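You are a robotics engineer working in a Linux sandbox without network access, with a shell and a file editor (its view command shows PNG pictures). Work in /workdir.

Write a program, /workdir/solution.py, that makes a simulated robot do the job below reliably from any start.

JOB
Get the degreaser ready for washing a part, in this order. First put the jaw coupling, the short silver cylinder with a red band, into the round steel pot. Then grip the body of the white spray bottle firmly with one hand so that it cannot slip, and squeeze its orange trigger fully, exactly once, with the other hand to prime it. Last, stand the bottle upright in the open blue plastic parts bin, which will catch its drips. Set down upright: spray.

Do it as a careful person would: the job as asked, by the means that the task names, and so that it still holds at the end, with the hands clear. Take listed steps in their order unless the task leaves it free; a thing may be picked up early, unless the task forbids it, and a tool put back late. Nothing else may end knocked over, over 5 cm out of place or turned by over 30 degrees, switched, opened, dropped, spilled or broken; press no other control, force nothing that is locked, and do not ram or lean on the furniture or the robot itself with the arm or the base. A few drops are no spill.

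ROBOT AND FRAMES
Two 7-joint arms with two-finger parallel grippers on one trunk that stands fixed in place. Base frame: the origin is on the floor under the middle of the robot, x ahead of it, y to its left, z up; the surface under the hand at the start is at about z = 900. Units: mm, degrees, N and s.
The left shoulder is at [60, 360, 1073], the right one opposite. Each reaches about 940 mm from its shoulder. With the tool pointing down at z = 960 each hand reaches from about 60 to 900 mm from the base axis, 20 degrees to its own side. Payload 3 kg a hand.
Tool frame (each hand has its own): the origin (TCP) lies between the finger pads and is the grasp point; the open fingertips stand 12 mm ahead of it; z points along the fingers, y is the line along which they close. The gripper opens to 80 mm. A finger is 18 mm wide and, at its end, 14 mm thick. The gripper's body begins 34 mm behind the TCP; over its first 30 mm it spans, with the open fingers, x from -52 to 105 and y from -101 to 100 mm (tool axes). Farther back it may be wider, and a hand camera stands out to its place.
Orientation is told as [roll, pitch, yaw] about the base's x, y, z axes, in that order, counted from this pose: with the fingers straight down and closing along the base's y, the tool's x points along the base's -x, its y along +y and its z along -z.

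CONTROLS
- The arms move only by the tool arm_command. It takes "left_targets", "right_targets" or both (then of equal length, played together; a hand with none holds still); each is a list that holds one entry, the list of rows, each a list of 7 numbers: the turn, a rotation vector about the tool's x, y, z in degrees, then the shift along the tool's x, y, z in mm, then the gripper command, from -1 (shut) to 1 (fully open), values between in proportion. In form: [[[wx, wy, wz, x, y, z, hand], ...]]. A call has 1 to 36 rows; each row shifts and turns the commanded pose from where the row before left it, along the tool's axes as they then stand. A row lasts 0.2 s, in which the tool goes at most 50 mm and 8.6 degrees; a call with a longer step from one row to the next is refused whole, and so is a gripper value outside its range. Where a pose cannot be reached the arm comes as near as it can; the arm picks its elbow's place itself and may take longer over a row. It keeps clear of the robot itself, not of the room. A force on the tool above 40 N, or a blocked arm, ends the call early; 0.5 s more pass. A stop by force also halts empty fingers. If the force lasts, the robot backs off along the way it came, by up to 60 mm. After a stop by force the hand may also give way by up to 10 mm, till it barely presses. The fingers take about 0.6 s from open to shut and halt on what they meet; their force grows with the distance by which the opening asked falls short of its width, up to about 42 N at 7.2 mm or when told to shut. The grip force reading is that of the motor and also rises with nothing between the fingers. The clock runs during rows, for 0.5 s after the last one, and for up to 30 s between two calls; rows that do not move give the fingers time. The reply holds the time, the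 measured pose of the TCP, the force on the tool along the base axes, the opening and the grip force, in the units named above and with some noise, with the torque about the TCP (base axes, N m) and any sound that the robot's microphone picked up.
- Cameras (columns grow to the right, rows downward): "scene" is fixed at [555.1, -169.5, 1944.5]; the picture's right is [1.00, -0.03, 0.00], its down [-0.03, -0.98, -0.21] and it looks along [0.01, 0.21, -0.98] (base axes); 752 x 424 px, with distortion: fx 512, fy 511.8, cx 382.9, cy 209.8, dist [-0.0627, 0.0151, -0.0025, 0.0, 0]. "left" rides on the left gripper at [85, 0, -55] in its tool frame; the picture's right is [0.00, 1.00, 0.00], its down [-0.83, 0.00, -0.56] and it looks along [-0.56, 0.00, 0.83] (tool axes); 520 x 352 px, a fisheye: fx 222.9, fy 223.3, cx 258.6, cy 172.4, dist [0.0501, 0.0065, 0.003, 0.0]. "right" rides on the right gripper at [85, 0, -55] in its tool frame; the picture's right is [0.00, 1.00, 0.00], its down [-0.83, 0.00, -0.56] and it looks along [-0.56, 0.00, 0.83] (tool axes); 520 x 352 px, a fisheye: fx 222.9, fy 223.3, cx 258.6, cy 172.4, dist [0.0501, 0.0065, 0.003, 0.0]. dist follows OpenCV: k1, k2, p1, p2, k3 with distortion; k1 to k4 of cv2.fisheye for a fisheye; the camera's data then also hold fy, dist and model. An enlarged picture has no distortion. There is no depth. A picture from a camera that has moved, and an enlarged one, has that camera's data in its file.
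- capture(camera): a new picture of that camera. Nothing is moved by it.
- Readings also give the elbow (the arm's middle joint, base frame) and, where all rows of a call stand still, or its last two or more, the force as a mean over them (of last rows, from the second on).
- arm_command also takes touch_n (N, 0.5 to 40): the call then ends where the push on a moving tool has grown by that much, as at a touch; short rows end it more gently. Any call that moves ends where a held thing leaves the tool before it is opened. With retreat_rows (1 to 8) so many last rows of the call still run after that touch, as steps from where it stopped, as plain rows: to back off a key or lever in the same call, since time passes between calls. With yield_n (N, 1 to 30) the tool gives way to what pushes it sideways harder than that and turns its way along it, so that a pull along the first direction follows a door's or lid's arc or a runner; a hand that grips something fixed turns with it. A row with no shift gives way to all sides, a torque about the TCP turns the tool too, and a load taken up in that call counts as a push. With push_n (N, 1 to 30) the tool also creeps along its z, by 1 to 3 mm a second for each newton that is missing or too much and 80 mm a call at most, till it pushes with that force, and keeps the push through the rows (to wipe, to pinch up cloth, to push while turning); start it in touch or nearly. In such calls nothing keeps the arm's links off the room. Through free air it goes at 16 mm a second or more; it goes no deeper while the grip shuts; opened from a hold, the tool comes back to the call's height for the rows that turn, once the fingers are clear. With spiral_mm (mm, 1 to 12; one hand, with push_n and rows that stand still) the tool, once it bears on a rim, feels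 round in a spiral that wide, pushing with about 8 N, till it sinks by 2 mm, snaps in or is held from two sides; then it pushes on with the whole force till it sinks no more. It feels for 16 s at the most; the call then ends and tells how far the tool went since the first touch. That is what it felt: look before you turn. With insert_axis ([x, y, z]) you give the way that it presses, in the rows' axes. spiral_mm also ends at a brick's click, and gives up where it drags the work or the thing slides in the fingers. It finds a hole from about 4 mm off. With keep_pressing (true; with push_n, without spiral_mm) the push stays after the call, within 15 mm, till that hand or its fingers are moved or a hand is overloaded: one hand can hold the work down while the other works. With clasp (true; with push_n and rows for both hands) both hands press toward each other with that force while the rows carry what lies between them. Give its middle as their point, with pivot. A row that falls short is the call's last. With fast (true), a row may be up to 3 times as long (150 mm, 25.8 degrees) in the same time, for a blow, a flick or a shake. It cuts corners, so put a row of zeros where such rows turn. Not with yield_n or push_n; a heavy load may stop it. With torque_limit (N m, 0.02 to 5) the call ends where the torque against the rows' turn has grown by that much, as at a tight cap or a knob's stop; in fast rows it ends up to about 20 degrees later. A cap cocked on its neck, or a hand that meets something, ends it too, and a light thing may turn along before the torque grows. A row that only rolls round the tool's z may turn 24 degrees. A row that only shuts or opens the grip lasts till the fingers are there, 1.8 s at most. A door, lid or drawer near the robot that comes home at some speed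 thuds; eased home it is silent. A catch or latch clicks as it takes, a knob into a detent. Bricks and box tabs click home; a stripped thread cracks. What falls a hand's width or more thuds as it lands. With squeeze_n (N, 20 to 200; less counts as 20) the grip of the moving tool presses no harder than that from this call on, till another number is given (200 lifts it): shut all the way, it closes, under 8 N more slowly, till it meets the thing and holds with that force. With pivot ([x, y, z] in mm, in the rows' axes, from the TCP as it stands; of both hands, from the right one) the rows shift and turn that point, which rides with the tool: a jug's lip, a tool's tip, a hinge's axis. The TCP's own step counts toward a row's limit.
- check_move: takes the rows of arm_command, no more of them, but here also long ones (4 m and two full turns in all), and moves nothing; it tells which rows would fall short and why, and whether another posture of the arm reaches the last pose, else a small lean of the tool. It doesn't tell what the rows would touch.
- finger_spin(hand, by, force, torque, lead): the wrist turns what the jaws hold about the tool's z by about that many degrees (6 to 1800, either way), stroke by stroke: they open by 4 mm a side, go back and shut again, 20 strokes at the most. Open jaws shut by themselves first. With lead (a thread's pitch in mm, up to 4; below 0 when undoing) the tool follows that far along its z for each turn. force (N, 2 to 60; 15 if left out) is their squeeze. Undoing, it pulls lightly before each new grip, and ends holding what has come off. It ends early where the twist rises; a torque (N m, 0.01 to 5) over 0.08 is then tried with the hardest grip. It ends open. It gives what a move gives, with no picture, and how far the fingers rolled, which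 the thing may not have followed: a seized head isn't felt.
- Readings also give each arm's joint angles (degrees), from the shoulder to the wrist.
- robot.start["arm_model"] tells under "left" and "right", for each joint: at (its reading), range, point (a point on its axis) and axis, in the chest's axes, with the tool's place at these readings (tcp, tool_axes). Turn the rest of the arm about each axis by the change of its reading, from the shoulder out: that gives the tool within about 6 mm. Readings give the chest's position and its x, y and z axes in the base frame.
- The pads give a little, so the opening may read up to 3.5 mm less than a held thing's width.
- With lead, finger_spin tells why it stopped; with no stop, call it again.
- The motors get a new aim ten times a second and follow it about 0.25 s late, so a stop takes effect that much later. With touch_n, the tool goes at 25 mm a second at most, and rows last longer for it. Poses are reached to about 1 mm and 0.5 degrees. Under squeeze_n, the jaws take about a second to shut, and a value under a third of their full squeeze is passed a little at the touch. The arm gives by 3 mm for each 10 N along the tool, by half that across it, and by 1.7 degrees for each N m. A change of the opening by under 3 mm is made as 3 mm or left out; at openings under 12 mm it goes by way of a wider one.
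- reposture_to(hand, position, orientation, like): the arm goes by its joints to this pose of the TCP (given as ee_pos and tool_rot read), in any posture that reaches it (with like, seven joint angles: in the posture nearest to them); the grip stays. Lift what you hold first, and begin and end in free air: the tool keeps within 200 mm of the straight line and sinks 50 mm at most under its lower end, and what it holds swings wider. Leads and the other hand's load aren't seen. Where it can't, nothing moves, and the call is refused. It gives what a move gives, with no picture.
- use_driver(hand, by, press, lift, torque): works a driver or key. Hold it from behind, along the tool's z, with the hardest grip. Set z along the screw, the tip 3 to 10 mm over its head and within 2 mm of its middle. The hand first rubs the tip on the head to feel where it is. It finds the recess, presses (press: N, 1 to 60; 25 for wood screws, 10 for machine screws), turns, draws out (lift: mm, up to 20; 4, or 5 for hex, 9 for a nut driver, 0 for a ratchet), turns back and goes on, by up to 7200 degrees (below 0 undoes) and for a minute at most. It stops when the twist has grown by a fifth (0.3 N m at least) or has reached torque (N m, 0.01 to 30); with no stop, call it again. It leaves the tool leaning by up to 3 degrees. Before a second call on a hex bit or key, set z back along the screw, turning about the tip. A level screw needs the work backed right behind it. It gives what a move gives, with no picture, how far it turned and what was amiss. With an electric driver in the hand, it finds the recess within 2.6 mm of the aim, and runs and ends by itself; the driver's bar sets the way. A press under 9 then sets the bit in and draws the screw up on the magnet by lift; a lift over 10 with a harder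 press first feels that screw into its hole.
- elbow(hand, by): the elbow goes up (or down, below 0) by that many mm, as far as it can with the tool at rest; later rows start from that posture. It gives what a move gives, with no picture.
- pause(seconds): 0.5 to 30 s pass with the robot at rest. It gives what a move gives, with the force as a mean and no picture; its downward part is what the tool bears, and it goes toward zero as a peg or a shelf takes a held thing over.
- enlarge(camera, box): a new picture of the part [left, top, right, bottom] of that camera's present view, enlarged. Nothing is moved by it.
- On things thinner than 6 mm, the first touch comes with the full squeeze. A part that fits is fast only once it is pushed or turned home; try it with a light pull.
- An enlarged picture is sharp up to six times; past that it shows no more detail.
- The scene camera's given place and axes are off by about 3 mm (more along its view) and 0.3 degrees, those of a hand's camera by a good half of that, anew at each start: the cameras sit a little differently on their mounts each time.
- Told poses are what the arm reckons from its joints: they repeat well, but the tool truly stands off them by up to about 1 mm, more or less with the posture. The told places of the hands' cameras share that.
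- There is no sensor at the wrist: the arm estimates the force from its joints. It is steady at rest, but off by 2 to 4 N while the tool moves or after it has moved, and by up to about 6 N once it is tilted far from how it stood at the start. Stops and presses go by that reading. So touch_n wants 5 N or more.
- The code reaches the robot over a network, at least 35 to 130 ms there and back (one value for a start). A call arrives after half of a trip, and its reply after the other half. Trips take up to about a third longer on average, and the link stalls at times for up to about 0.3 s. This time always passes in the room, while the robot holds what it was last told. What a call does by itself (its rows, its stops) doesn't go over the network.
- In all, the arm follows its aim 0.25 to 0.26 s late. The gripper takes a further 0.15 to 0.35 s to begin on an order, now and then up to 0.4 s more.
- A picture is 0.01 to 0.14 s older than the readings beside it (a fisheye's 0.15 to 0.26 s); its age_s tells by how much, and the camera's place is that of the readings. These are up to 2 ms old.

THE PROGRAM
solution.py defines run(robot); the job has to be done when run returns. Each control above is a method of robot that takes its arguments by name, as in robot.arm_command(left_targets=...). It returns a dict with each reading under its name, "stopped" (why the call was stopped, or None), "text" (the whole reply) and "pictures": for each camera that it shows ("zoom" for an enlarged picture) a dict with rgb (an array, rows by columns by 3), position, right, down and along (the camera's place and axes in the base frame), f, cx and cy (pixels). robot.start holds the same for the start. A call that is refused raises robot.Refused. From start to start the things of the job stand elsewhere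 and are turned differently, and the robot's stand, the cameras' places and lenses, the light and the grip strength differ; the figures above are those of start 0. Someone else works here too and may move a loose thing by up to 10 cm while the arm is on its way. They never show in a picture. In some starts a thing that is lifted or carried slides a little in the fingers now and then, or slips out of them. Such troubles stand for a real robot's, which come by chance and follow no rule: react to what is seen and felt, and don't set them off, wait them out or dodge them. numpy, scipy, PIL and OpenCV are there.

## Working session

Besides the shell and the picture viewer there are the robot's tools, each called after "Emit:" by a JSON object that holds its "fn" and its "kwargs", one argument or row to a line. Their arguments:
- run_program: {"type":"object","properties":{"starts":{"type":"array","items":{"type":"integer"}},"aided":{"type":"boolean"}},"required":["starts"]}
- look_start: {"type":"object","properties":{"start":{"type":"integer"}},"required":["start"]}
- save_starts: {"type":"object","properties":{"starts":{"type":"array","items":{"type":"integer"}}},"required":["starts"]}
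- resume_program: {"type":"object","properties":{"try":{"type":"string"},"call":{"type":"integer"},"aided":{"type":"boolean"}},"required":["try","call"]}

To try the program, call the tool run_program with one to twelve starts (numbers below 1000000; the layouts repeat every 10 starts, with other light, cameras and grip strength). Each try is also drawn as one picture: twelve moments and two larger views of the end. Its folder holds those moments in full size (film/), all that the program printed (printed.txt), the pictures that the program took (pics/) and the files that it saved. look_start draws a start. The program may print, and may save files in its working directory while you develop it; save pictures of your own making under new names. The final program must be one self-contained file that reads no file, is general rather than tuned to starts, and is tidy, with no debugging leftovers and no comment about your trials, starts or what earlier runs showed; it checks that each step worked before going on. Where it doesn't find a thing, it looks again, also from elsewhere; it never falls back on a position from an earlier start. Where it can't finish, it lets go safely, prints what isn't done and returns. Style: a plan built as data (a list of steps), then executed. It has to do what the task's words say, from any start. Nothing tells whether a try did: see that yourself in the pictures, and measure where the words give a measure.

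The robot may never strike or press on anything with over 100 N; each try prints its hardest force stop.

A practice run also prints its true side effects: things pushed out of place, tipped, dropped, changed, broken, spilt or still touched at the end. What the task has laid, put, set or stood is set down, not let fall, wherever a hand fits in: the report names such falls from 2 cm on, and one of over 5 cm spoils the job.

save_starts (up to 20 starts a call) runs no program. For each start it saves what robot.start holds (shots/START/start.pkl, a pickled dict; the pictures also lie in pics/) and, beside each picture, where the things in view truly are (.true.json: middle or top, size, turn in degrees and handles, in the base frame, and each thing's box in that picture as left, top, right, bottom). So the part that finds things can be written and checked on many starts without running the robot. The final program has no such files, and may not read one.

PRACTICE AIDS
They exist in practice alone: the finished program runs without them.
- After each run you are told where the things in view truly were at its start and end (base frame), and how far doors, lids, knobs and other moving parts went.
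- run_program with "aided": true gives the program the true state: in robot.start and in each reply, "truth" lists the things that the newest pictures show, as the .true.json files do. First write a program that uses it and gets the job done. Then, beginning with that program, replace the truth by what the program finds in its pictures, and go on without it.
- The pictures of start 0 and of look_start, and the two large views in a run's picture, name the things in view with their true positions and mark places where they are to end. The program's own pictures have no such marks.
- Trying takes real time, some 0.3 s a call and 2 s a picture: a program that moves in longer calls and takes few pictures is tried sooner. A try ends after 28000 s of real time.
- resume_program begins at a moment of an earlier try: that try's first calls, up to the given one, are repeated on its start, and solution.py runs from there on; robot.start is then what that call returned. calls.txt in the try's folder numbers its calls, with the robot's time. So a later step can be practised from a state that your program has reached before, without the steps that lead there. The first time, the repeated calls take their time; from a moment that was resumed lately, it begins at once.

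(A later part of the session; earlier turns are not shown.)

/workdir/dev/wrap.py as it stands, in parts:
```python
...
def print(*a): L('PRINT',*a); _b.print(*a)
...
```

```bash
cd /workdir && sed -n 1000,1511p solution.py
```

```text
    return number[found], overhead[found], joints[found], cost[found]


class Relay:
    """The carries that can bring a thing from where it is into its container.

    The places are the thing's present one, free spots on the bench (if asked for) and the goals.
    A spot where the thing has been stood before isn't taken again.
    """

    def __init__(self, name, job, bench, over_spots):
        self.name, self.hands, self.bench = name, job.hands, bench.without(name)
        now, round_thing = bench.things[name], name == "coupling"
        self.sources = turned_about([now], range(-120, 121, 15) if round_thing else [now[3]])
        spots = plane_grid((480, 860), (-330, 340), TABLE_Z, 45.0).reshape(-1, 3)
        self.spots = turned_about(spots[(self.bench.floor_room(spots) > 80.0) & over_spots],
                                  range(-90, 91, 45) if round_thing else range(-180, 180, 20))
        for used in job.used_spots[name]:
            turned = abs(wrap(self.spots[:, 3] - used[3]))
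            self.spots = self.spots[(apart(self.spots, used) > 50.0) | (turned > 10.0)]
        self.goals = places_inside(name, bench.things[CONTAINER[name]])
        self.places = np.vstack([self.sources, self.spots, self.goals])
        number = np.arange(len(self.places))
        self.is_source = number < len(self.sources)
        self.is_goal = number >= len(self.sources) + len(self.spots)
        self.links = [self._links(*way) for way in product(job.hands, CARRYING_GRIPS[name])]

    def _links(self, hand, grip):
        """The places that a hand can serve with a grip, and the cost of each carry between them."""
        name, bench, lifts = self.name, self.bench.beside(hand.other), LIFTS[self.name]
        inside, rim = (bench.without("pot"), lifts[0]) if name == "coupling" else (bench, lifts[-1])
        ways = [reach(hand, grip, name, self.sources, bench, MARGIN_NOW, lift=lifts[0]),
                reach(hand, grip, name, self.spots, bench, MARGIN_LATER, lift=lifts[0]),
                reach(hand, grip, name, self.goals, bench, MARGIN_NOW, inside, rim)]
        ways[1][0][:] += len(self.sources)
        ways[2][0][:] += len(self.sources) + len(self.spots)
        served, overhead, joints, cost = map(np.concatenate, zip(*ways))
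        costs = CARRY_COST + cost[:, None] + cost + 0.5 * cdist(joints, joints, "cityblock")
        costs[cdist(joints, joints, "chebyshev") > 2.4] = np.inf
        return hand, grip, served, overhead, costs

    def spread(self, ending):
        """The cost from each place on, given the cost of ending up at each."""
        ahead = ending.copy()
        for _ in range(3):
            for _, _, served, _, costs in self.links:
                np.minimum.at(ahead, served, (costs + ahead[served]).min(1, initial=np.inf))
        return ahead

    def to_container(self):
        return self.spread(np.where(self.is_goal, 0.0, np.inf))

    def first_carries(self, ahead):
        """The carries from the present place that leave least to do, each with the whole cost."""
        options = []
        for (hand, grip, served, overhead, costs), last in product(self.links, (True, False)):
            ends = ~self.is_source[served] & (self.is_goal[served] == last)
            total = np.where(self.is_source[served, None] & ends, costs + ahead[served], np.inf)
            for best in np.argsort(total, axis=None)[:3]:
                i, j = np.unravel_index(best, total.shape)
                carry = Carry(self.name, Grasp(hand, grip, overhead[i]), self.places[served[i]],
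                              self.places[served[j]], CONTAINER[self.name] if last else None)
                options.append((total[i, j], carry))
        return options

    def primings(self, places, margin):
        """For each of the places, the cost of priming the bottle there, and the way to do it."""
        least, ways = np.full(len(places), np.inf), [None] * len(places)
        for holder, squeezer in (self.hands, self.hands[::-1]):
            held, overhead, joints, cost = reach(holder, BODY_GRIP, "bottle", places,
                                                 self.bench.beside(squeezer), margin)
            balls = holder.arm.balls(joints)
            balls[:, -len(HAND_BALLS):, 3] -= margin  # the room between the two hands never varies
            bench = self.bench.with_arm(balls)
            for grip in TRIGGER_GRIPS:
                squeezes = reach(squeezer, grip, "bottle", places[held], bench, margin)
                for i, over, _, more in zip(*squeezes):
                    if cost[i] + more < least[held[i]]:
                        least[held[i]] = cost[i] + more
                        ways[held[i]] = Prime(Grasp(holder, BODY_GRIP, overhead[i]),
                                              Grasp(squeezer, grip, over))
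        return least, ways

    def to_container_primed(self):
        """The cost from each free spot on, for a bottle that has yet to be primed.

        A spot is good if the priming still works with the bottle turned a little either way.
        """
        served = np.unique(np.concatenate([link[2] for link in self.links]))
        spots, margin = served[~(self.is_source | self.is_goal)[served]], MARGIN_NOW + 1.0
        cost = np.full(len(self.places), np.inf)
        cost[spots] = self.primings(self.places[spots], margin)[0]
        good = np.isfinite(cost)
        for turn in (-ASKEW, ASKEW):
            askew = self.primings(self.places[good] + [0, 0, 0, turn], margin)[0]
            cost[good] += 1.3 * CARRY_COST * np.isinf(askew)
        ahead = self.spread(cost + np.minimum(self.to_container(), 10 * CARRY_COST))
        return np.where(self.is_goal, np.inf, ahead)


# --------------------------------------------------------------------------------------------
# Doing the work
# --------------------------------------------------------------------------------------------

# Poses from which the left hand looks for what is missing; mirrored for the right
LOOKOUTS = [(520.0, 200.0, 1330.0, -20.0, 90.0), (640.0, 400.0, 1310.0, 10.0, 90.0)]
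LOOK_FROM = {"coupling": (STANDOFF, 45.0), "bottle": (STANDOFF, 75.0, 45.0, 20.0)}  # on the way in
COUPLING_FLATS, COUPLING_SEATED = 38.0, 44.0  # held wider than the latter, it may twist out
FINGERS_IN_POT = 12.0  # how far the TCP gets below the rim, with the coupling held by its flats
IN_POT = 35.0  # the coupling can only be this near the pot's middle by being in it
SLIDE_AT_MOST = 15.0  # how much lower than it was gripped a thing may hang
FIRM, TOUCH, SET_DOWN = 12.0, 8.0, 10.0  # forces

# How a hand that has gone in gets out again: its opening, how far it draws back, and the height
# that it first comes down to, so as not to catch on the bottle's trigger
Exit = namedtuple("Exit", "opening back height", defaults=[STANDOFF, np.inf])


def within(value, limits):
    return limits[0] <= value <= limits[1]


class Job:
    """The robot's hands, what it knows of the bench, and its skills."""

    def __init__(self, robot):
        self.robot = robot
        self.hands = [Hand(robot, "left"), Hand(robot, "right")]
        self.hands[0].other, self.hands[1].other = self.hands[::-1]
        self.postures = deque(PARKED_POSTURES)
        self.bench = None
        self.potted = self.squeezed = self.primed = False
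        self.exits = {}  # of the hands that have gone in to a thing, in the order of going in
        self.tried = []  # the grasps of the present action
        self.load = None  # the carry that is under way
        self.used_spots = {name: [] for name in CONTAINER}

    # ---- Looking ----

    def view(self, camera):
        return View(self.robot.capture(camera=camera)["pictures"][camera])

    def all_views(self):
        self.hands[0].settle()
        return {camera: self.view(camera) for camera in ("scene", "left", "right")}

    def sharpen(self, name, matches, views):
        """Measure a thing again in enlarged pictures."""
        cameras, sharp = {view: camera for camera, view in views.items()}, []
        for view, _, place in (match for match in matches if match[0] in cameras):
            pixels = view.project(placed(THINGS[name].outline, place))
            middle, half = (pixels.min(0) + pixels.max(0)) / 2, 0.7 * np.ptp(pixels, axis=0).max()
            box = np.clip([middle - half, middle + half], 0, view.rgb.shape[1::-1]).astype(int)
            if np.ptp(box, axis=0).min() > 20:
                reply = self.robot.enlarge(camera=cameras[view], box=box.ravel().tolist())
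                zoom = View(reply["pictures"]["zoom"], view.wood)
                _, place = THINGS[name].confirm(zoom, place)
                sharp.append((zoom, *THINGS[name].measure(zoom, place)))
        return [match for match in sharp if match[1] > FAINT] or matches

    def survey(self):
        """Take both hands out of the way and find the things and the free room."""
        self.tried = []
        for hand in self.hands:
            self.park(hand)
        views = self.all_views()
        seen = list(views.values())
        wanted = [name for name in THINGS if name != "coupling" or not self.potted]
        found = {name: identify(name, seen) for name in wanted}
        if found["bottle"]:
            found["bottle"] = self.sharpen("bottle", found["bottle"], views)
        for lookout, hand in product(LOOKOUTS, self.hands):
            if not all(found.values()):
                hand.move(hand.on_own_side(lookout))
                hand.settle()
                seen.append(self.view(hand.name))
                hand.move(hand.parking)
                found = {name: matches or identify(name, seen) for name, matches in found.items()}
        missing = [name for name, matches in found.items() if not matches]
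        if missing:
            raise Setback("not found: " + ", ".join(missing))
        places = {name: mean_place(matches) for name, matches in found.items()}
        if "coupling" in places and apart(places["coupling"], places["pot"]) < IN_POT:
            self.potted = True
            del places["coupling"]
        self.bench = Bench.mapped(places, seen)

    def look_for_changes(self, *names):
        """Look round the things' last places without moving. Tells whether any has been moved."""
        views, moved = list(self.all_views().values()), False
        for name in names:
            last = self.bench.things[name]
            matches = identify(name, views, last)
            if matches and apart(mean_place(matches), last) > 20.0:
                self.bench.things[name], moved = mean_place(matches), True
        return moved

    def sight(self, hand, name):
        """A thing's place as the hand's camera shows it; None if it isn't near its last place."""
        hand.settle()
        view, thing, last = self.view(hand.name), THINGS[name], self.bench.things[name]
        if self.load is not None:
            held = held_place(hand.pose, self.load.grasp.grip)
            view.blank_out(placed(THINGS[self.load.thing].outline, held - [0.0, 0.0, 6.0, 0.0]))
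        score, place = thing.measure(view, last)
        if score < FAINT:
            score, place = thing.measure(view, thing.confirm(view, last)[1])
        return place if score >= FAINT else None

    def track(self, hand, name):
        """Measure a thing's place again. Tells whether it is still there."""
        place = self.sight(hand, name)
        if place is not None:
            self.bench.things[name] = place
        return place is not None

    # ---- Going about ----

    def obstacles(self, hand):
        return self.bench.beside(hand.other)

    def park(self, hand):
        start, goal = hand.pose, hand.parking
        if np.linalg.norm(goal - start) > 15.0:
            way = self.bench and hand.arm.route(hand.joints, start, goal, self.obstacles(hand))
            for pose in way or [at_height(start, max(start[2], goal[2])), goal]:
                hand.move(pose)
        hand.take_posture(self.postures[0])

    def reach_for(self, grasp, name, planned):
        """Bring open fingers round a thing, looking at it again and again on the way in."""
        hand, grip, overhead = grasp
        heading = grip_pose(planned, grip)[3]
        self.tried.append(grasp)

        def target():
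            return raised(grip_pose(self.bench.things[name], grip, heading), -grip.dip)

        obstacles = self.obstacles(hand)
        moves = moves_in(raised(target(), grip.dip), overhead, obstacles, obstacles.without(name))
        if np.isinf(hand.arm.trace(hand.joints, hand.pose, moves, MARGIN_AT_A_PINCH)[1][0]):
            raise DeadEnd(f"no clear way to the {name}")
        hand.open_to(grip.part.entry)
        hand.move(moves[0][0])
        for standoff in LOOK_FROM[name]:
            self.exits[hand] = Exit(grip.part.entry, STANDOFF - standoff)
            hand.move(backed(target(), standoff), LOADED if standoff == STANDOFF else SLOW)
            if not self.track(hand, name):
                raise Setback(f"the {name} is no longer where it was")
            if name == "bottle" and abs(wrap(self.bench.things[name][3] - planned[3])) > 15.0:
                raise Setback("the bottle has been turned")
        self.exits[hand] = Exit(grip.part.entry)
        if hand.feel(target(), TOUCH) > 4.0:
            raise Setback(f"touched something on the way to the {grip.part.name}")
        place = self.sight(hand, name)
        if place is not None and apart(place, self.bench.things[name]) > 12.0:
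            raise Setback(f"the {name} has shifted")
        self.exits[hand] = Exit(grip.part.entry, height=hand.pose[2])
        hand.move(raised(hand.pose, grip.dip), CREEP)

    def withdraw(self):
        """Set down whatever is carried, let go, and draw the hands back, the last one first."""
        load, self.load = self.load, None
        if load is not None:
            hand = load.grasp.hand
            hand.settle()
            if hand.holds():
                hand.feel(raised(hand.pose, -300.0), SET_DOWN)
        while self.exits:
            hand, way = self.exits.popitem()
            hand.open_to(way.opening)
            if within(hand.pose[2] - way.height, (3.0, SLIDE_AT_MOST + 8.0)):
                hand.feel(backed(at_height(hand.pose, way.height), 3.0), 2 * TOUCH)
            hand.move(backed(hand.pose, way.back), SLOW)
            if self.exits:
                self.park(hand)

    # ---- Carrying ----

    def seat_coupling(self, hand):
        """While the coupling sits badly in the fingers, turn it on the spot and grip it afresh."""
        start, turns = hand.pose, np.array([40.0, -40.0, 25.0, -25.0, 12.0, -12.0])
        turned = start + np.outer(turns, [0, 0, 0, 1, 0])
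        moves = [(turned, self.obstacles(hand).without("coupling"), None)]
        cost = hand.arm.trace(hand.joints, start, moves)[1] - abs(turns) / 5.0
        for _ in range(4):
            if hand.width > COUPLING_SEATED and np.isfinite(cost.min()):
                hand.move(turned[np.argmin(cost)], LOADED)
                hand.open_to(76.0)
                hand.move(start, LOADED)
                hand.shut()

    def way_for(self, carry):
        """The carry, its target turned if need be, and its waypoints from here; or two Nones."""
        hand = carry.grasp.hand
        for margin, turn in product((0.0, MARGIN_AT_A_PINCH), (0.0, 20.0, -20.0)):
            turned = carry._replace(target=carry.target + [0.0, 0.0, 0.0, turn])
            way = way_over(turned, hand.joints, hand.pose, self.obstacles(hand), margin)
            if way is not None:
                return turned, way
        return None, None

    def lower(self, hand, goal):
        """Lower a held thing till it touches. If that isn't near the goal, raise it again.

        Tells whether it stays down.
        """
        start = hand.pose
        if hand.feel(goal, SET_DOWN) < SLIDE_AT_MOST + 8.0 or not hand.holds():
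            return True
        hand.move(start, SLOW)
        return False

    def lower_into_pot(self, carry):
        """Centre the coupling over the pot by sight and lower it. Tells whether it stays down."""
        hand, grip, _ = carry.grasp

        def over_pot(z):
            place = np.append(self.bench.things["pot"][:3], carry.target[3])
            return at_height(grip_pose(place, grip), z)

        rim, start = TABLE_Z + POT_HEIGHT, hand.pose
        for clearance in (18.0, 12.0):
            if not self.track(hand, "pot"):
                hand.move(at_height(hand.pose, start[2]), SLOW)
                return False
            hand.move(over_pot(rim + COUPLING_HEIGHT + clearance), SLOW)
        wider, lean = max(hand.width - COUPLING_FLATS, 0.0), 90.0 - grip.tilt
        return self.lower(hand, over_pot(rim - FINGERS_IN_POT + 0.9 * wider + lean / 6.0))

    def deliver(self, carry):
        """Stand the held thing on its target, also if that is moved. Tells whether it did."""
        hand, grip, _ = carry.grasp
        for _ in range(3):
            if carry.container is not None:
                middle = self.bench.things[carry.container][:2]
                carry = carry._replace(target=np.append(middle, carry.target[2:]))
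            carry, way = self.way_for(carry)
            if way is None:
                return False
            for pose in way:
                hand.move(pose, SLOW if pose is way[0] else LOADED)
            if not hand.holds():
                raise Setback(f"the {carry.thing} has slipped out")
            if carry.container == "pot":
                if self.lower_into_pot(carry):
                    return True
                self.look_for_changes("pot")
            elif carry.container is None or not self.look_for_changes("bin"):
                down = grip_pose(carry.target, grip)
                if grip.part is NECK:
                    self.exits[hand] = Exit(NECK.loose, height=down[2] - grip.dip)
                if self.lower(hand, raised(down, -8.0)):
                    return True
        return False

    def carry(self, carry):
        (hand, grip, _), name = carry.grasp, carry.thing
        self.reach_for(carry.grasp, name, carry.source)
        hand.shut()
        if name == "coupling":
            self.seat_coupling(hand)
        if not within(hand.width, grip.part.widths):
            raise Setback(f"the {grip.part.name} isn't between the fingers")
        source = np.append(self.bench.things[name][:3], carry.source[3])
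        if self.way_for(carry)[1] is None:
            raise DeadEnd(f"no clear way on with the {name}")
        self.load, self.exits[hand] = carry, Exit(max(grip.part.loose, hand.width + 4.0))
        if not self.deliver(carry):
            self.deliver(carry._replace(target=source, container=None))
            raise Setback(f"the {name} couldn't be set down where it was meant to go")
        if not hand.holds():
            raise Setback(f"the {name} has slipped out")
        self.load = None
        if carry.container is None:
            self.used_spots[name].append(carry.target)
        self.bench.things[name] = held_place(hand.pose, grip)
        self.bench.things[name][2] = carry.target[2]
        self.withdraw()
        if not self.track(hand, name):
            raise Setback(f"the {name} doesn't stand where it was set down")
        if carry.container == "pot" and self.track(hand, "pot"):
            self.potted = apart(self.bench.things["pot"], self.bench.things[name]) < IN_POT

    # ---- Priming ----

    def prime(self, way):
        holder, squeezer = way.hold.hand, way.squeeze.hand
        planned = self.bench.things["bottle"]
        self.reach_for(way.hold, "bottle", planned)
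        if not within(holder.shut(), BODY.widths) or holder.squeeze < FIRM:
            raise Setback("the bottle's body isn't held firmly")
        self.reach_for(way.squeeze, "bottle", planned)
        holder.settle()
        if not within(holder.width, BODY.widths) or holder.squeeze < FIRM:
            raise Setback("the bottle's body is no longer held firmly")
        middle = squeezer.pose
        drawn = way.squeeze.grip._replace(u=12.5)
        squeezer.move(grip_pose(self.bench.things["bottle"], drawn, middle[3]), CREEP)
        self.squeezed = True
        if squeezer.shut() > TRIGGER.widths[1]:
            squeezer.shut()
        self.primed = within(squeezer.width, TRIGGER.widths)
        self.squeezed = squeezer.width >= TRIGGER.widths[0]
        squeezer.open_to(WIDE_OPEN)
        squeezer.move(middle, CREEP)
        self.withdraw()


# --------------------------------------------------------------------------------------------
# The plan
# --------------------------------------------------------------------------------------------

def best_carry(bench, options, at_most=np.inf):
    """The cheapest of the (cost, carry) options that can be made in full; or None."""
    options = sorted(options, key=lambda option: option[0])
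    fair = (carry for cost, carry in options if cost < at_most)
    return next((carry for carry in fair if workable(carry, bench)), None)


def carry_to_container(name, job, bench):
    """A carry straight into the container if there is a fair one, else the first of several."""
    for over_spots, at_most in ((False, 3.3 * CARRY_COST), (True, np.inf)):
        relay = Relay(name, job, bench, over_spots)
        carry = best_carry(bench, relay.first_carries(relay.to_container()), at_most)
        if carry is not None:
            return carry
    return None


def next_for_coupling(job):
    """Carry the coupling on; where the bottle is in the way, that is stood aside first."""
    bench = job.bench
    carry = carry_to_container("coupling", job, bench)
    if carry is None and carry_to_container("coupling", job, bench.without("bottle")) is not None:
        relay = Relay("bottle", job, bench, over_spots=True)
        room = np.minimum(apart(relay.places, bench.things["coupling"]),
                          apart(relay.places, bench.things["pot"]))
        ahead = relay.to_container_primed() + 4 * CARRY_COST * ramp(room, 280.0, 130.0)
        carry = best_carry(bench, relay.first_carries(ahead))
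    return carry


def next_for_priming(job):
    """Prime the bottle where it stands, or first stand it where both hands get at it with ease."""
    if job.squeezed:
        raise Setback("the trigger didn't go fully home, and may not be squeezed again")
    relay = Relay("bottle", job, job.bench, over_spots=False)
    (cost,), (priming,) = relay.primings(relay.sources, MARGIN_NOW)
    if cost < 2.5 * CARRY_COST:
        return priming
    relay = Relay("bottle", job, job.bench, over_spots=True)
    return best_carry(job.bench, relay.first_carries(relay.to_container_primed())) or priming


def next_for_bin(job):
    return carry_to_container("bottle", job, job.bench)


def bottle_in_bin(job):
    bottle, parts_bin = job.bench.things["bottle"], job.bench.things["bin"]
    offset = bottle[:3] - parts_bin[:3]
    return (abs(offset @ unit(parts_bin[3])) < BIN_HALF_LENGTH - 35.0
            and abs(offset @ unit(parts_bin[3] + 90.0)) < BIN_HALF_WIDTH - 25.0)


Step = namedtuple("Step", "aim is_done next_action")

PLAN = [
    Step("put the jaw coupling into the pot", lambda job: job.potted, next_for_coupling),
    Step("hold the bottle and squeeze its trigger once", lambda job: job.primed, next_for_priming),
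    Step("stand the bottle in the bin", bottle_in_bin, next_for_bin),
]
SKILLS = {Carry: Job.carry, Prime: Job.prime}
MOST_TRIES = 12  # actions for one step, with those that fail


def recover(job, setback):
    """Let go of everything and note what has moved, so that the hands can leave safely."""
    print("Setback:", setback)
    for hand, grip, _ in job.tried:
        hand.blame[grip] += getattr(setback, "blame", 1)
    try:
        job.withdraw()
        if job.bench is not None:
            job.look_for_changes(*job.bench.things)
    except (Setback, job.robot.Refused) as trouble:
        print("While letting go:", trouble)


def run(robot):
    job, steps, tries = Job(robot), list(PLAN), 0
    while tries <= MOST_TRIES:
        try:
            job.survey()
            while steps and steps[0].is_done(job):
                print("Done:", steps.pop(0).aim)
                tries = 0
            if not steps or tries == MOST_TRIES:
                break
            action = steps[0].next_action(job)
            if action is None:
                job.postures.rotate()
                raise Setback("found no way to reach the things from this posture")
            SKILLS[type(action)](job, action)
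            for hand in job.hands:
                hand.blame.clear()
        except (Setback, robot.Refused) as setback:
            recover(job, setback)
        tries += 1
    for step in steps:
        print("Not done:", step.aim)
```

```bash
cd /workdir && grep -n -i -E "truth|open\(|pickle|import os|import sys|debug|trial|start [0-9]" solution.py; python - <<'E'
import ast,re
s=open('/workdir/solution.py').read()
t=ast.parse(s)
names=set()
for n in ast.walk(t):
    if isinstance(n,(ast.FunctionDef,ast.ClassDef)): names.add(n.name)
for n in t.body:
    if isinstance(n,ast.Assign):
        for x in ast.walk(n.targets[0]):
            if isinstance(x,ast.Name): names.add(x.id)
    if isinstance(n,(ast.Import,ast.ImportFrom)):
        for a in n.names: names.add(a.asname or a.name)
print([n for n in names if len(re.findall(r'\b'+re.escape(n)+r'\b',s))<2])
print(max(map(len,s.splitlines())))
E
cp solution.py solution_final_v1.py
```

```text
268:                for trial in (place + move / 2 ** level, place - move / 2 ** level):
269:                    value = merit(trial)
271:                        place, best = trial, value
['run']
100
```

Emit:
{"fn": "run_program", "kwargs": {
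  "starts": [100,101,102,103,104,105,106,107,108,109,110,111]
}}

```text
start 100: the program ran to its end; ended at 318 s after 188 calls; force stops 0; side effects: none; picture: runs/029_start100/film.png
truly, at the start (base frame, mm): jaw coupling middle [775.0, -229.0, 928.0], turned 113.0 degrees; oil pot middle [574.0, 49.0, 940.0], turned -29.0 degrees; degreaser spray middle [752.0, 116.0, 1035.0], turned 1.0 degrees; degreaser spray trigger middle [715.0, 115.0, 1125.0], turned to -0.0 degrees (shut 0.0, open 20.0); blue parts bin top [635.0, 256.0, 904.0], turned -98.0 degrees; housing blank middle [400.0, 220.0, 915.0], turned -93.0 degrees; belt pulley middle [591.0, -320.0, 915.0], turned -93.0 degrees; housing blank middle [400.0, 100.0, 915.0], turned -86.0 degrees; blue parts bin middle [635.0, 256.0, 945.0], turned -98.0 degrees; sponge middle [420.0, -220.0, 916.0]; housing blank middle [400.0, -20.0, 915.0], turned -79.0 degrees; bow shackle middle [520.0, -506.0, 910.0], turned -86.0 degrees
truly, at the end (base frame, mm): jaw coupling middle [579.0, 52.0, 934.0], turned 135.0 degrees; oil pot middle [574.0, 49.0, 940.0], turned -29.0 degrees; degreaser spray middle [637.0, 255.0, 1039.0], turned -9.0 degrees; degreaser spray trigger middle [601.0, 261.0, 1129.0], turned to -0.0 degrees (shut 0.0, open 20.0); bow shackle middle [400.0, -506.0, 910.0], turned -93.0 degrees; housing blank middle [400.0, 220.0, 915.0], turned -93.0 degrees; bow shackle middle [520.0, -506.0, 910.0], turned -86.0 degrees; sponge middle [420.0, -220.0, 916.0]
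truly, parts that move: degreaser spray trigger turns from 0 (shut) to 20 (open) degrees: -0 at the start, -0 to 20 on the way, -0 at the end; main bench screw drawer slides from 0 (shut) to 400 (open) mm: 0 at the start, 0 to 0 on the way, 0 at the end
Done: put the jaw coupling into the pot
Done: hold the bottle and squeeze its trigger once
Done: stand the bottle in the bin

start 101: the program ran to its end; ended at 317 s after 189 calls; force stops 0; side effects: none; picture: runs/029_start101/film.png
truly, at the start (base frame, mm): jaw coupling middle [690.0, -462.0, 928.0], turned 85.0 degrees; oil pot middle [616.0, -112.0, 940.0], turned -19.0 degrees; degreaser spray middle [796.0, -220.0, 1035.0], turned 179.0 degrees; degreaser spray trigger middle [833.0, -221.0, 1125.0], turned to -0.0 degrees (shut 0.0, open 20.0); blue parts bin top [626.0, 244.0, 904.0], turned 126.0 degrees; belt pulley middle [600.0, -456.0, 915.0], turned -93.0 degrees; bow shackle middle [470.0, -556.0, 910.0], turned -86.0 degrees; sponge middle [370.0, -270.0, 916.0]; bow shackle middle [350.0, -556.0, 910.0], turned -93.0 degrees; hand file middle [750.0, -550.0, 911.0], turned -93.0 degrees; housing blank middle [350.0, 170.0, 915.0], turned -93.0 degrees; housing blank middle [350.0, 50.0, 915.0], turned -86.0 degrees; blue parts bin middle [626.0, 244.0, 945.0], turned 126.0 degrees; housing blank middle [350.0, -70.0, 915.0], turned -79.0 degrees
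truly, at the end (base frame, mm): jaw coupling middle [615.0, -117.0, 934.0], turned 120.0 degrees; oil pot middle [617.0, -114.0, 940.0], turned -19.0 degrees; degreaser spray middle [629.0, 248.0, 1039.0], turned -139.0 degrees; degreaser spray trigger middle [657.0, 272.0, 1129.0], turned to -0.0 degrees (shut 0.0, open 20.0); bow shackle middle [350.0, -556.0, 910.0], turned -93.0 degrees; sponge middle [370.0, -270.0, 916.0]; bow shackle middle [470.0, -556.0, 910.0], turned -86.0 degrees
truly, parts that move: degreaser spray trigger turns from 0 (shut) to 20 (open) degrees: -0 at the start, -0 to 20 on the way, -0 at the end
Done: put the jaw coupling into the pot
Done: hold the bottle and squeeze its trigger once
Done: stand the bottle in the bin

start 102: the program ran to its end; ended at 346 s after 207 calls; force stops 0; side effects: none; picture: runs/029_start102/film.png
truly, at the start (base frame, mm): jaw coupling middle [705.0, -166.0, 928.0], turned -61.0 degrees; oil pot middle [559.0, 322.0, 940.0], turned 90.0 degrees; degreaser spray middle [818.0, -140.0, 1035.0], turned -99.0 degrees; degreaser spray trigger middle [824.0, -103.0, 1125.0], turned to -0.0 degrees (shut 0.0, open 20.0); blue parts bin top [702.0, 117.0, 904.0], turned -20.0 degrees; blue parts bin middle [702.0, 117.0, 945.0], turned -20.0 degrees; sponge middle [370.0, -170.0, 916.0]; belt pulley middle [600.0, -321.0, 915.0], turned -93.0 degrees; housing blank middle [350.0, 150.0, 915.0], turned -86.0 degrees; housing blank middle [350.0, 270.0, 915.0], turned -93.0 degrees; housing blank middle [350.0, 30.0, 915.0], turned -79.0 degrees; bow shackle middle [470.0, -456.0, 910.0], turned -86.0 degrees; bow shackle middle [350.0, -456.0, 910.0], turned -93.0 degrees
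truly, at the end (base frame, mm): jaw coupling middle [557.0, 319.0, 934.0], turned 90.0 degrees; oil pot middle [559.0, 321.0, 940.0], turned 90.0 degrees; degreaser spray middle [709.0, 123.0, 1039.0], turned -81.0 degrees; degreaser spray trigger middle [703.0, 159.0, 1129.0], turned to -0.0 degrees (shut 0.0, open 20.0); blue parts bin top [702.0, 117.0, 904.0], turned -20.0 degrees; bow shackle middle [350.0, -456.0, 910.0], turned -93.0 degrees; housing blank middle [350.0, 270.0, 915.0], turned -93.0 degrees; bow shackle middle [470.0, -456.0, 910.0], turned -86.0 degrees
truly, parts that move: degreaser spray trigger turns from 0 (shut) to 20 (open) degrees: -0 at the start, -0 to 20 on the way, -0 at the end
Setback: the coupling is no longer where it was
Done: put the jaw coupling into the pot
Done: hold the bottle and squeeze its trigger once
Done: stand the bottle in the bin

start 103: the program ran to its end; ended at 467 s after 251 calls; force stops 0; side effects: none; picture: runs/029_start103/film.png
truly, at the start (base frame, mm): jaw coupling middle [756.0, -225.0, 928.0], turned -11.0 degrees; oil pot middle [569.0, 132.0, 940.0], turned -155.0 degrees; degreaser spray middle [799.0, 96.0, 1035.0], turned -8.0 degrees; degreaser spray trigger middle [762.0, 101.0, 1125.0], turned to -0.0 degrees (shut 0.0, open 20.0); blue parts bin top [908.0, 296.0, 904.0], turned 2.0 degrees; sponge middle [420.0, -220.0, 916.0]; housing blank middle [400.0, -20.0, 915.0], turned -79.0 degrees; belt pulley middle [650.0, -234.0, 915.0], turned -93.0 degrees; housing blank middle [400.0, 220.0, 915.0], turned -93.0 degrees; housing blank middle [400.0, 100.0, 915.0], turned -86.0 degrees; blue parts bin middle [908.0, 296.0, 945.0], turned 2.0 degrees
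truly, at the end (base frame, mm): jaw coupling middle [568.0, 132.0, 934.0], turned 60.0 degrees; oil pot middle [569.0, 132.0, 940.0], turned -155.0 degrees; degreaser spray middle [915.0, 298.0, 1039.0], turned 106.0 degrees; degreaser spray trigger middle [925.0, 263.0, 1129.0], turned to -0.0 degrees (shut 0.0, open 20.0); blue parts bin top [908.0, 296.0, 904.0], turned 2.0 degrees; bow shackle middle [400.0, -506.0, 910.0], turned -93.0 degrees; housing blank middle [400.0, 220.0, 915.0], turned -93.0 degrees; bow shackle middle [520.0, -506.0, 910.0], turned -86.0 degrees; sponge middle [420.0, -220.0, 916.0]
truly, parts that move: degreaser spray trigger turns from 0 (shut) to 20 (open) degrees: -0 at the start, -0 to 20 on the way, -0 at the end; main bench screw drawer slides from 0 (shut) to 400 (open) mm: 0 at the start, 0 to 0 on the way, 0 at the end
Setback: the right hand was stopped in row 8 (right hand): the held thing left the tool; the commanded pose is now the measured one
Done: put the jaw coupling into the pot
Done: hold the bottle and squeeze its trigger once
Done: stand the bottle in the bin

start 104: the program ran to its end; ended at 386 s after 224 calls; force stops 0; side effects: none; picture: runs/029_start104/film.png
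truly, at the start (base frame, mm): jaw coupling middle [713.0, -268.0, 928.0], turned -34.0 degrees; oil pot middle [631.0, -39.0, 940.0], turned -26.0 degrees; degreaser spray middle [792.0, -142.0, 1035.0], turned -75.0 degrees; degreaser spray trigger middle [783.0, -106.0, 1125.0], turned to -0.0 degrees (shut 0.0, open 20.0); blue parts bin top [849.0, 167.0, 904.0], turned 77.0 degrees; blue parts bin middle [849.0, 167.0, 945.0], turned 77.0 degrees; belt pulley middle [600.0, -399.0, 915.0], turned -93.0 degrees; sponge middle [370.0, -220.0, 916.0]; bow shackle middle [470.0, -506.0, 910.0], turned -86.0 degrees; housing blank middle [350.0, 100.0, 915.0], turned -86.0 degrees; housing blank middle [350.0, 220.0, 915.0], turned -93.0 degrees; bow shackle middle [350.0, -506.0, 910.0], turned -93.0 degrees; housing blank middle [350.0, -20.0, 915.0], turned -79.0 degrees
truly, at the end (base frame, mm): jaw coupling middle [628.0, -41.0, 934.0], turned 30.0 degrees; oil pot middle [630.0, -40.0, 940.0], turned -26.0 degrees; degreaser spray middle [821.0, 193.0, 1039.0], turned 8.0 degrees; degreaser spray trigger middle [785.0, 188.0, 1129.0], turned to -0.0 degrees (shut 0.0, open 20.0); blue parts bin top [849.0, 167.0, 904.0], turned 77.0 degrees; bow shackle middle [350.0, -506.0, 910.0], turned -93.0 degrees; bow shackle middle [470.0, -506.0, 910.0], turned -86.0 degrees; housing blank middle [350.0, 220.0, 915.0], turned -93.0 degrees; sponge middle [370.0, -220.0, 916.0]
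truly, parts that move: degreaser spray trigger turns from 0 (shut) to 20 (open) degrees: -0 at the start, -0 to 20 on the way, -0 at the end
Setback: the coupling is no longer where it was
Done: put the jaw coupling into the pot
Done: hold the bottle and squeeze its trigger once
Done: stand the bottle in the bin

start 105: the program ran to its end; ended at 319 s after 184 calls; force stops 0; side effects: none; picture: runs/029_start105/film.png
truly, at the start (base frame, mm): jaw coupling middle [633.0, -123.0, 928.0], turned -78.0 degrees; oil pot middle [642.0, 31.0, 940.0], turned 53.0 degrees; degreaser spray middle [758.0, -119.0, 1035.0], turned -178.0 degrees; degreaser spray trigger middle [795.0, -118.0, 1125.0], turned to -0.0 degrees (shut 0.0, open 20.0); blue parts bin top [812.0, 240.0, 904.0], turned -160.0 degrees; sponge middle [420.0, -220.0, 916.0]; belt pulley middle [650.0, -406.0, 915.0], turned -93.0 degrees; housing blank middle [400.0, -20.0, 915.0], turned -79.0 degrees; bow shackle middle [520.0, -506.0, 910.0], turned -86.0 degrees; housing blank middle [400.0, 220.0, 915.0], turned -93.0 degrees; housing blank middle [400.0, 100.0, 915.0], turned -86.0 degrees; hand file middle [800.0, -500.0, 911.0], turned -93.0 degrees; blue parts bin middle [812.0, 240.0, 945.0], turned -160.0 degrees
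truly, at the end (base frame, mm): jaw coupling middle [646.0, 27.0, 934.0], turned -49.0 degrees; oil pot middle [645.0, 29.0, 940.0], turned 52.0 degrees; degreaser spray middle [821.0, 232.0, 1039.0], turned 143.0 degrees; degreaser spray trigger middle [851.0, 210.0, 1129.0], turned to -0.0 degrees (shut 0.0, open 20.0); bow shackle middle [400.0, -506.0, 910.0], turned -93.0 degrees; housing blank middle [400.0, 220.0, 915.0], turned -93.0 degrees; bow shackle middle [520.0, -506.0, 910.0], turned -86.0 degrees; sponge middle [420.0, -220.0, 916.0]
truly, parts that move: degreaser spray trigger turns from 0 (shut) to 20 (open) degrees: -0 at the start, -0 to 20 on the way, -0 at the end; main bench screw drawer slides from 0 (shut) to 400 (open) mm: 0 at the start, 0 to 0 on the way, 0 at the end
Done: put the jaw coupling into the pot
Done: hold the bottle and squeeze its trigger once
Done: stand the bottle in the bin

start 106: the program ran to its end; ended at 316 s after 186 calls; force stops 0; side effects: none; picture: runs/029_start106/film.png
truly, at the start (base frame, mm): jaw coupling middle [773.0, -247.0, 928.0], turned -154.0 degrees; oil pot middle [523.0, -22.0, 940.0], turned 19.0 degrees; degreaser spray middle [722.0, 122.0, 1035.0], turned -177.0 degrees; degreaser spray trigger middle [758.0, 124.0, 1125.0], turned to -0.0 degrees (shut 0.0, open 20.0); blue parts bin top [502.0, 312.0, 904.0], turned -168.0 degrees; blue parts bin middle [502.0, 312.0, 945.0], turned -168.0 degrees; belt pulley middle [600.0, -261.0, 915.0], turned -93.0 degrees; sponge middle [370.0, -220.0, 916.0]; housing blank middle [350.0, -20.0, 915.0], turned -79.0 degrees; housing blank middle [350.0, 220.0, 915.0], turned -93.0 degrees; housing blank middle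 [350.0, 100.0, 915.0], turned -86.0 degrees
truly, at the end (base frame, mm): jaw coupling middle [518.0, -24.0, 934.0], turned -135.0 degrees; oil pot middle [523.0, -22.0, 940.0], turned 19.0 degrees; degreaser spray middle [502.0, 318.0, 1039.0], turned -113.0 degrees; degreaser spray trigger middle [516.0, 352.0, 1129.0], turned to -0.0 degrees (shut 0.0, open 20.0); bow shackle middle [350.0, -506.0, 910.0], turned -93.0 degrees; bow shackle middle [470.0, -506.0, 910.0], turned -86.0 degrees; housing blank middle [350.0, 220.0, 915.0], turned -93.0 degrees; sponge middle [370.0, -220.0, 916.0]; blue parts bin middle [502.0, 312.0, 945.0], turned -168.0 degrees
truly, parts that move: degreaser spray trigger turns from 0 (shut) to 20 (open) degrees: -0 at the start, -0 to 20 on the way, -0 at the end
Done: put the jaw coupling into the pot
Done: hold the bottle and squeeze its trigger once
Done: stand the bottle in the bin

start 107: the program ran to its end; ended at 421 s after 251 calls; force stops 0; side effects: none; picture: runs/029_start107/film.png
truly, at the start (base frame, mm): jaw coupling middle [749.0, -318.0, 928.0], turned -164.0 degrees; oil pot middle [695.0, -194.0, 940.0], turned -6.0 degrees; degreaser spray middle [574.0, -213.0, 1035.0], turned 121.0 degrees; degreaser spray trigger middle [593.0, -245.0, 1125.0], turned to -0.0 degrees (shut 0.0, open 20.0); blue parts bin top [718.0, 249.0, 904.0], turned 144.0 degrees; bow shackle middle [520.0, -506.0, 910.0], turned -86.0 degrees; bow shackle middle [400.0, -506.0, 910.0], turned -93.0 degrees; belt pulley middle [650.0, -472.0, 915.0], turned -93.0 degrees; housing blank middle [400.0, 100.0, 915.0], turned -86.0 degrees; housing blank middle [400.0, -20.0, 915.0], turned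 -79.0 degrees; sponge middle [420.0, -220.0, 916.0]; blue parts bin middle [718.0, 249.0, 945.0], turned 144.0 degrees; housing blank middle [400.0, 220.0, 915.0], turned -93.0 degrees; sanding block middle [620.0, -700.0, 915.0], turned 0.0 degrees; hand file middle [800.0, -500.0, 911.0], turned -93.0 degrees
truly, at the end (base frame, mm): jaw coupling middle [696.0, -193.0, 934.0], turned 164.0 degrees; oil pot middle [696.0, -193.0, 940.0], turned -6.0 degrees; degreaser spray middle [723.0, 240.0, 1039.0], turned 67.0 degrees; degreaser spray trigger middle [709.0, 207.0, 1129.0], turned to -0.0 degrees (shut 0.0, open 20.0); bow shackle middle [400.0, -506.0, 910.0], turned -93.0 degrees; housing blank middle [400.0, 220.0, 915.0], turned -93.0 degrees; bow shackle middle [520.0, -506.0, 910.0], turned -86.0 degrees; sponge middle [420.0, -220.0, 916.0]
truly, parts that move: degreaser spray trigger turns from 0 (shut) to 20 (open) degrees: -0 at the start, -0 to 20 on the way, -0 at the end; main bench screw drawer slides from 0 (shut) to 400 (open) mm: 0 at the start, 0 to 0 on the way, 0 at the end; main bench gauge drawer slides from 0 (shut) to 400 (open) mm: 0 at the start, 0 to 0 on the way, 0 at the end
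Setback: the coupling is no longer where it was
Setback: the right hand was stopped in row 10 (right hand): the held thing left the tool; the commanded pose is now the measured one
Done: put the jaw coupling into the pot
Done: hold the bottle and squeeze its trigger once
Done: stand the bottle in the bin

start 108: the program ran to its end; ended at 330 s after 186 calls; force stops 0; side effects: none; picture: runs/029_start108/film.png
truly, at the start (base frame, mm): jaw coupling middle [649.0, 133.0, 928.0], turned -96.0 degrees; oil pot middle [611.0, 271.0, 940.0], turned -123.0 degrees; degreaser spray middle [756.0, 94.0, 1035.0], turned -146.0 degrees; degreaser spray trigger middle [787.0, 115.0, 1125.0], turned to -0.0 degrees (shut 0.0, open 20.0); blue parts bin top [874.0, 326.0, 904.0], turned -112.0 degrees; sponge middle [470.0, -170.0, 916.0]; housing blank middle [450.0, 270.0, 915.0], turned -93.0 degrees; housing blank middle [450.0, 30.0, 915.0], turned -79.0 degrees; belt pulley middle [700.0, -166.0, 915.0], turned -93.0 degrees; housing blank middle [450.0, 150.0, 915.0], turned -86.0 degrees
truly, at the end (base frame, mm): jaw coupling middle [605.0, 271.0, 934.0], turned -105.0 degrees; oil pot middle [611.0, 271.0, 940.0], turned -123.0 degrees; degreaser spray middle [885.0, 323.0, 1039.0], turned 167.0 degrees; degreaser spray trigger middle [921.0, 315.0, 1129.0], turned to -0.0 degrees (shut 0.0, open 20.0); blue parts bin top [874.0, 326.0, 904.0], turned -112.0 degrees; bow shackle middle [450.0, -456.0, 910.0], turned -93.0 degrees; housing blank middle [450.0, 270.0, 915.0], turned -93.0 degrees
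truly, parts that move: degreaser spray trigger turns from 0 (shut) to 20 (open) degrees: -0 at the start, -0 to 20 on the way, -0 at the end; main bench screw drawer slides from 0 (shut) to 400 (open) mm: 0 at the start, 0 to 0 on the way, 0 at the end
Done: put the jaw coupling into the pot
Done: hold the bottle and squeeze its trigger once
Done: stand the bottle in the bin

start 109: the program ran to its end; ended at 329 s after 189 calls; force stops 0; side effects: none; picture: runs/029_start109/film.png
truly, at the start (base frame, mm): jaw coupling middle [770.0, -253.0, 928.0], turned -48.0 degrees; oil pot middle [469.0, 163.0, 940.0], turned 77.0 degrees; degreaser spray middle [706.0, -118.0, 1035.0], turned -170.0 degrees; degreaser spray trigger middle [743.0, -111.0, 1125.0], turned to -0.0 degrees (shut 0.0, open 20.0); blue parts bin top [675.0, 209.0, 904.0], turned -15.0 degrees; belt pulley middle [600.0, -253.0, 915.0], turned -93.0 degrees; housing blank middle [350.0, 170.0, 915.0], turned -93.0 degrees; blue parts bin middle [675.0, 209.0, 945.0], turned -15.0 degrees; sponge middle [370.0, -270.0, 916.0]; housing blank middle [350.0, 50.0, 915.0], turned -86.0 degrees; housing blank middle [350.0, -70.0, 915.0], turned -79.0 degrees; bow shackle middle [470.0, -556.0, 910.0], turned -86.0 degrees
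truly, at the end (base frame, mm): jaw coupling middle [470.0, 162.0, 934.0], turned 30.0 degrees; oil pot middle [469.0, 163.0, 940.0], turned 78.0 degrees; degreaser spray middle [684.0, 217.0, 1039.0], turned -149.0 degrees; degreaser spray trigger middle [715.0, 236.0, 1129.0], turned to -0.0 degrees (shut 0.0, open 20.0); blue parts bin top [675.0, 209.0, 904.0], turned -15.0 degrees; bow shackle middle [350.0, -556.0, 910.0], turned -93.0 degrees; sponge middle [370.0, -270.0, 916.0]; bow shackle middle [470.0, -556.0, 910.0], turned -86.0 degrees
truly, parts that move: degreaser spray trigger turns from 0 (shut) to 20 (open) degrees: -0 at the start, -0 to 20 on the way, -0 at the end
Done: put the jaw coupling into the pot
Done: hold the bottle and squeeze its trigger once
Done: stand the bottle in the bin

start 110: the program ran to its end; ended at 337 s after 190 calls; force stops 0; side effects: none; picture: runs/029_start110/film.png
truly, at the start (base frame, mm): jaw coupling middle [775.0, -229.0, 928.0], turned 113.0 degrees; oil pot middle [574.0, 49.0, 940.0], turned -29.0 degrees; degreaser spray middle [752.0, 116.0, 1035.0], turned 1.0 degrees; degreaser spray trigger middle [715.0, 115.0, 1125.0], turned to -0.0 degrees (shut 0.0, open 20.0); blue parts bin top [635.0, 256.0, 904.0], turned -98.0 degrees; sponge middle [420.0, -220.0, 916.0]; belt pulley middle [591.0, -320.0, 915.0], turned -93.0 degrees; housing blank middle [400.0, 220.0, 915.0], turned -93.0 degrees; housing blank middle [400.0, -20.0, 915.0], turned -79.0 degrees; blue parts bin middle [635.0, 256.0, 945.0], turned -98.0 degrees; housing blank middle [400.0, 100.0, 915.0], turned -86.0 degrees
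truly, at the end (base frame, mm): jaw coupling middle [574.0, 49.0, 934.0], turned 135.0 degrees; oil pot middle [574.0, 49.0, 940.0], turned -29.0 degrees; degreaser spray middle [624.0, 258.0, 1039.0], turned -8.0 degrees; degreaser spray trigger middle [587.0, 263.0, 1129.0], turned to -0.0 degrees (shut 0.0, open 20.0); bow shackle middle [400.0, -506.0, 910.0], turned -93.0 degrees; housing blank middle [400.0, 220.0, 915.0], turned -93.0 degrees; bow shackle middle [520.0, -506.0, 910.0], turned -86.0 degrees; sponge middle [420.0, -220.0, 916.0]
truly, parts that move: degreaser spray trigger turns from 0 (shut) to 20 (open) degrees: -0 at the start, -0 to 20 on the way, -0 at the end; main bench screw drawer slides from 0 (shut) to 400 (open) mm: 0 at the start, 0 to 0 on the way, 0 at the end
Done: put the jaw coupling into the pot
Done: hold the bottle and squeeze its trigger once
Done: stand the bottle in the bin

start 111: the program ran to its end; ended at 328 s after 189 calls; force stops 0; side effects: none; picture: runs/029_start111/film.png
truly, at the start (base frame, mm): jaw coupling middle [690.0, -462.0, 928.0], turned 85.0 degrees; oil pot middle [616.0, -112.0, 940.0], turned -19.0 degrees; degreaser spray middle [796.0, -220.0, 1035.0], turned 179.0 degrees; degreaser spray trigger middle [833.0, -221.0, 1125.0], turned to -0.0 degrees (shut 0.0, open 20.0); blue parts bin top [626.0, 244.0, 904.0], turned 126.0 degrees; sponge middle [370.0, -270.0, 916.0]; blue parts bin middle [626.0, 244.0, 945.0], turned 126.0 degrees; belt pulley middle [600.0, -456.0, 915.0], turned -93.0 degrees; housing blank middle [350.0, 170.0, 915.0], turned -93.0 degrees; housing blank middle [350.0, 50.0, 915.0], turned -86.0 degrees; bow shackle middle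 [470.0, -556.0, 910.0], turned -86.0 degrees; bow shackle middle [350.0, -556.0, 910.0], turned -93.0 degrees; housing blank middle [350.0, -70.0, 915.0], turned -79.0 degrees; hand file middle [750.0, -550.0, 911.0], turned -93.0 degrees
truly, at the end (base frame, mm): jaw coupling middle [613.0, -114.0, 934.0], turned 120.0 degrees; oil pot middle [616.0, -112.0, 940.0], turned -19.0 degrees; degreaser spray middle [629.0, 250.0, 1039.0], turned -139.0 degrees; degreaser spray trigger middle [657.0, 274.0, 1129.0], turned to -0.0 degrees (shut 0.0, open 20.0); bow shackle middle [350.0, -556.0, 910.0], turned -93.0 degrees; sponge middle [370.0, -270.0, 916.0]; bow shackle middle [470.0, -556.0, 910.0], turned -86.0 degrees
truly, parts that move: degreaser spray trigger turns from 0 (shut) to 20 (open) degrees: -0 at the start, -0 to 20 on the way, -0 at the end
Done: put the jaw coupling into the pot
Done: hold the bottle and squeeze its trigger once
Done: stand the bottle in the bin
```

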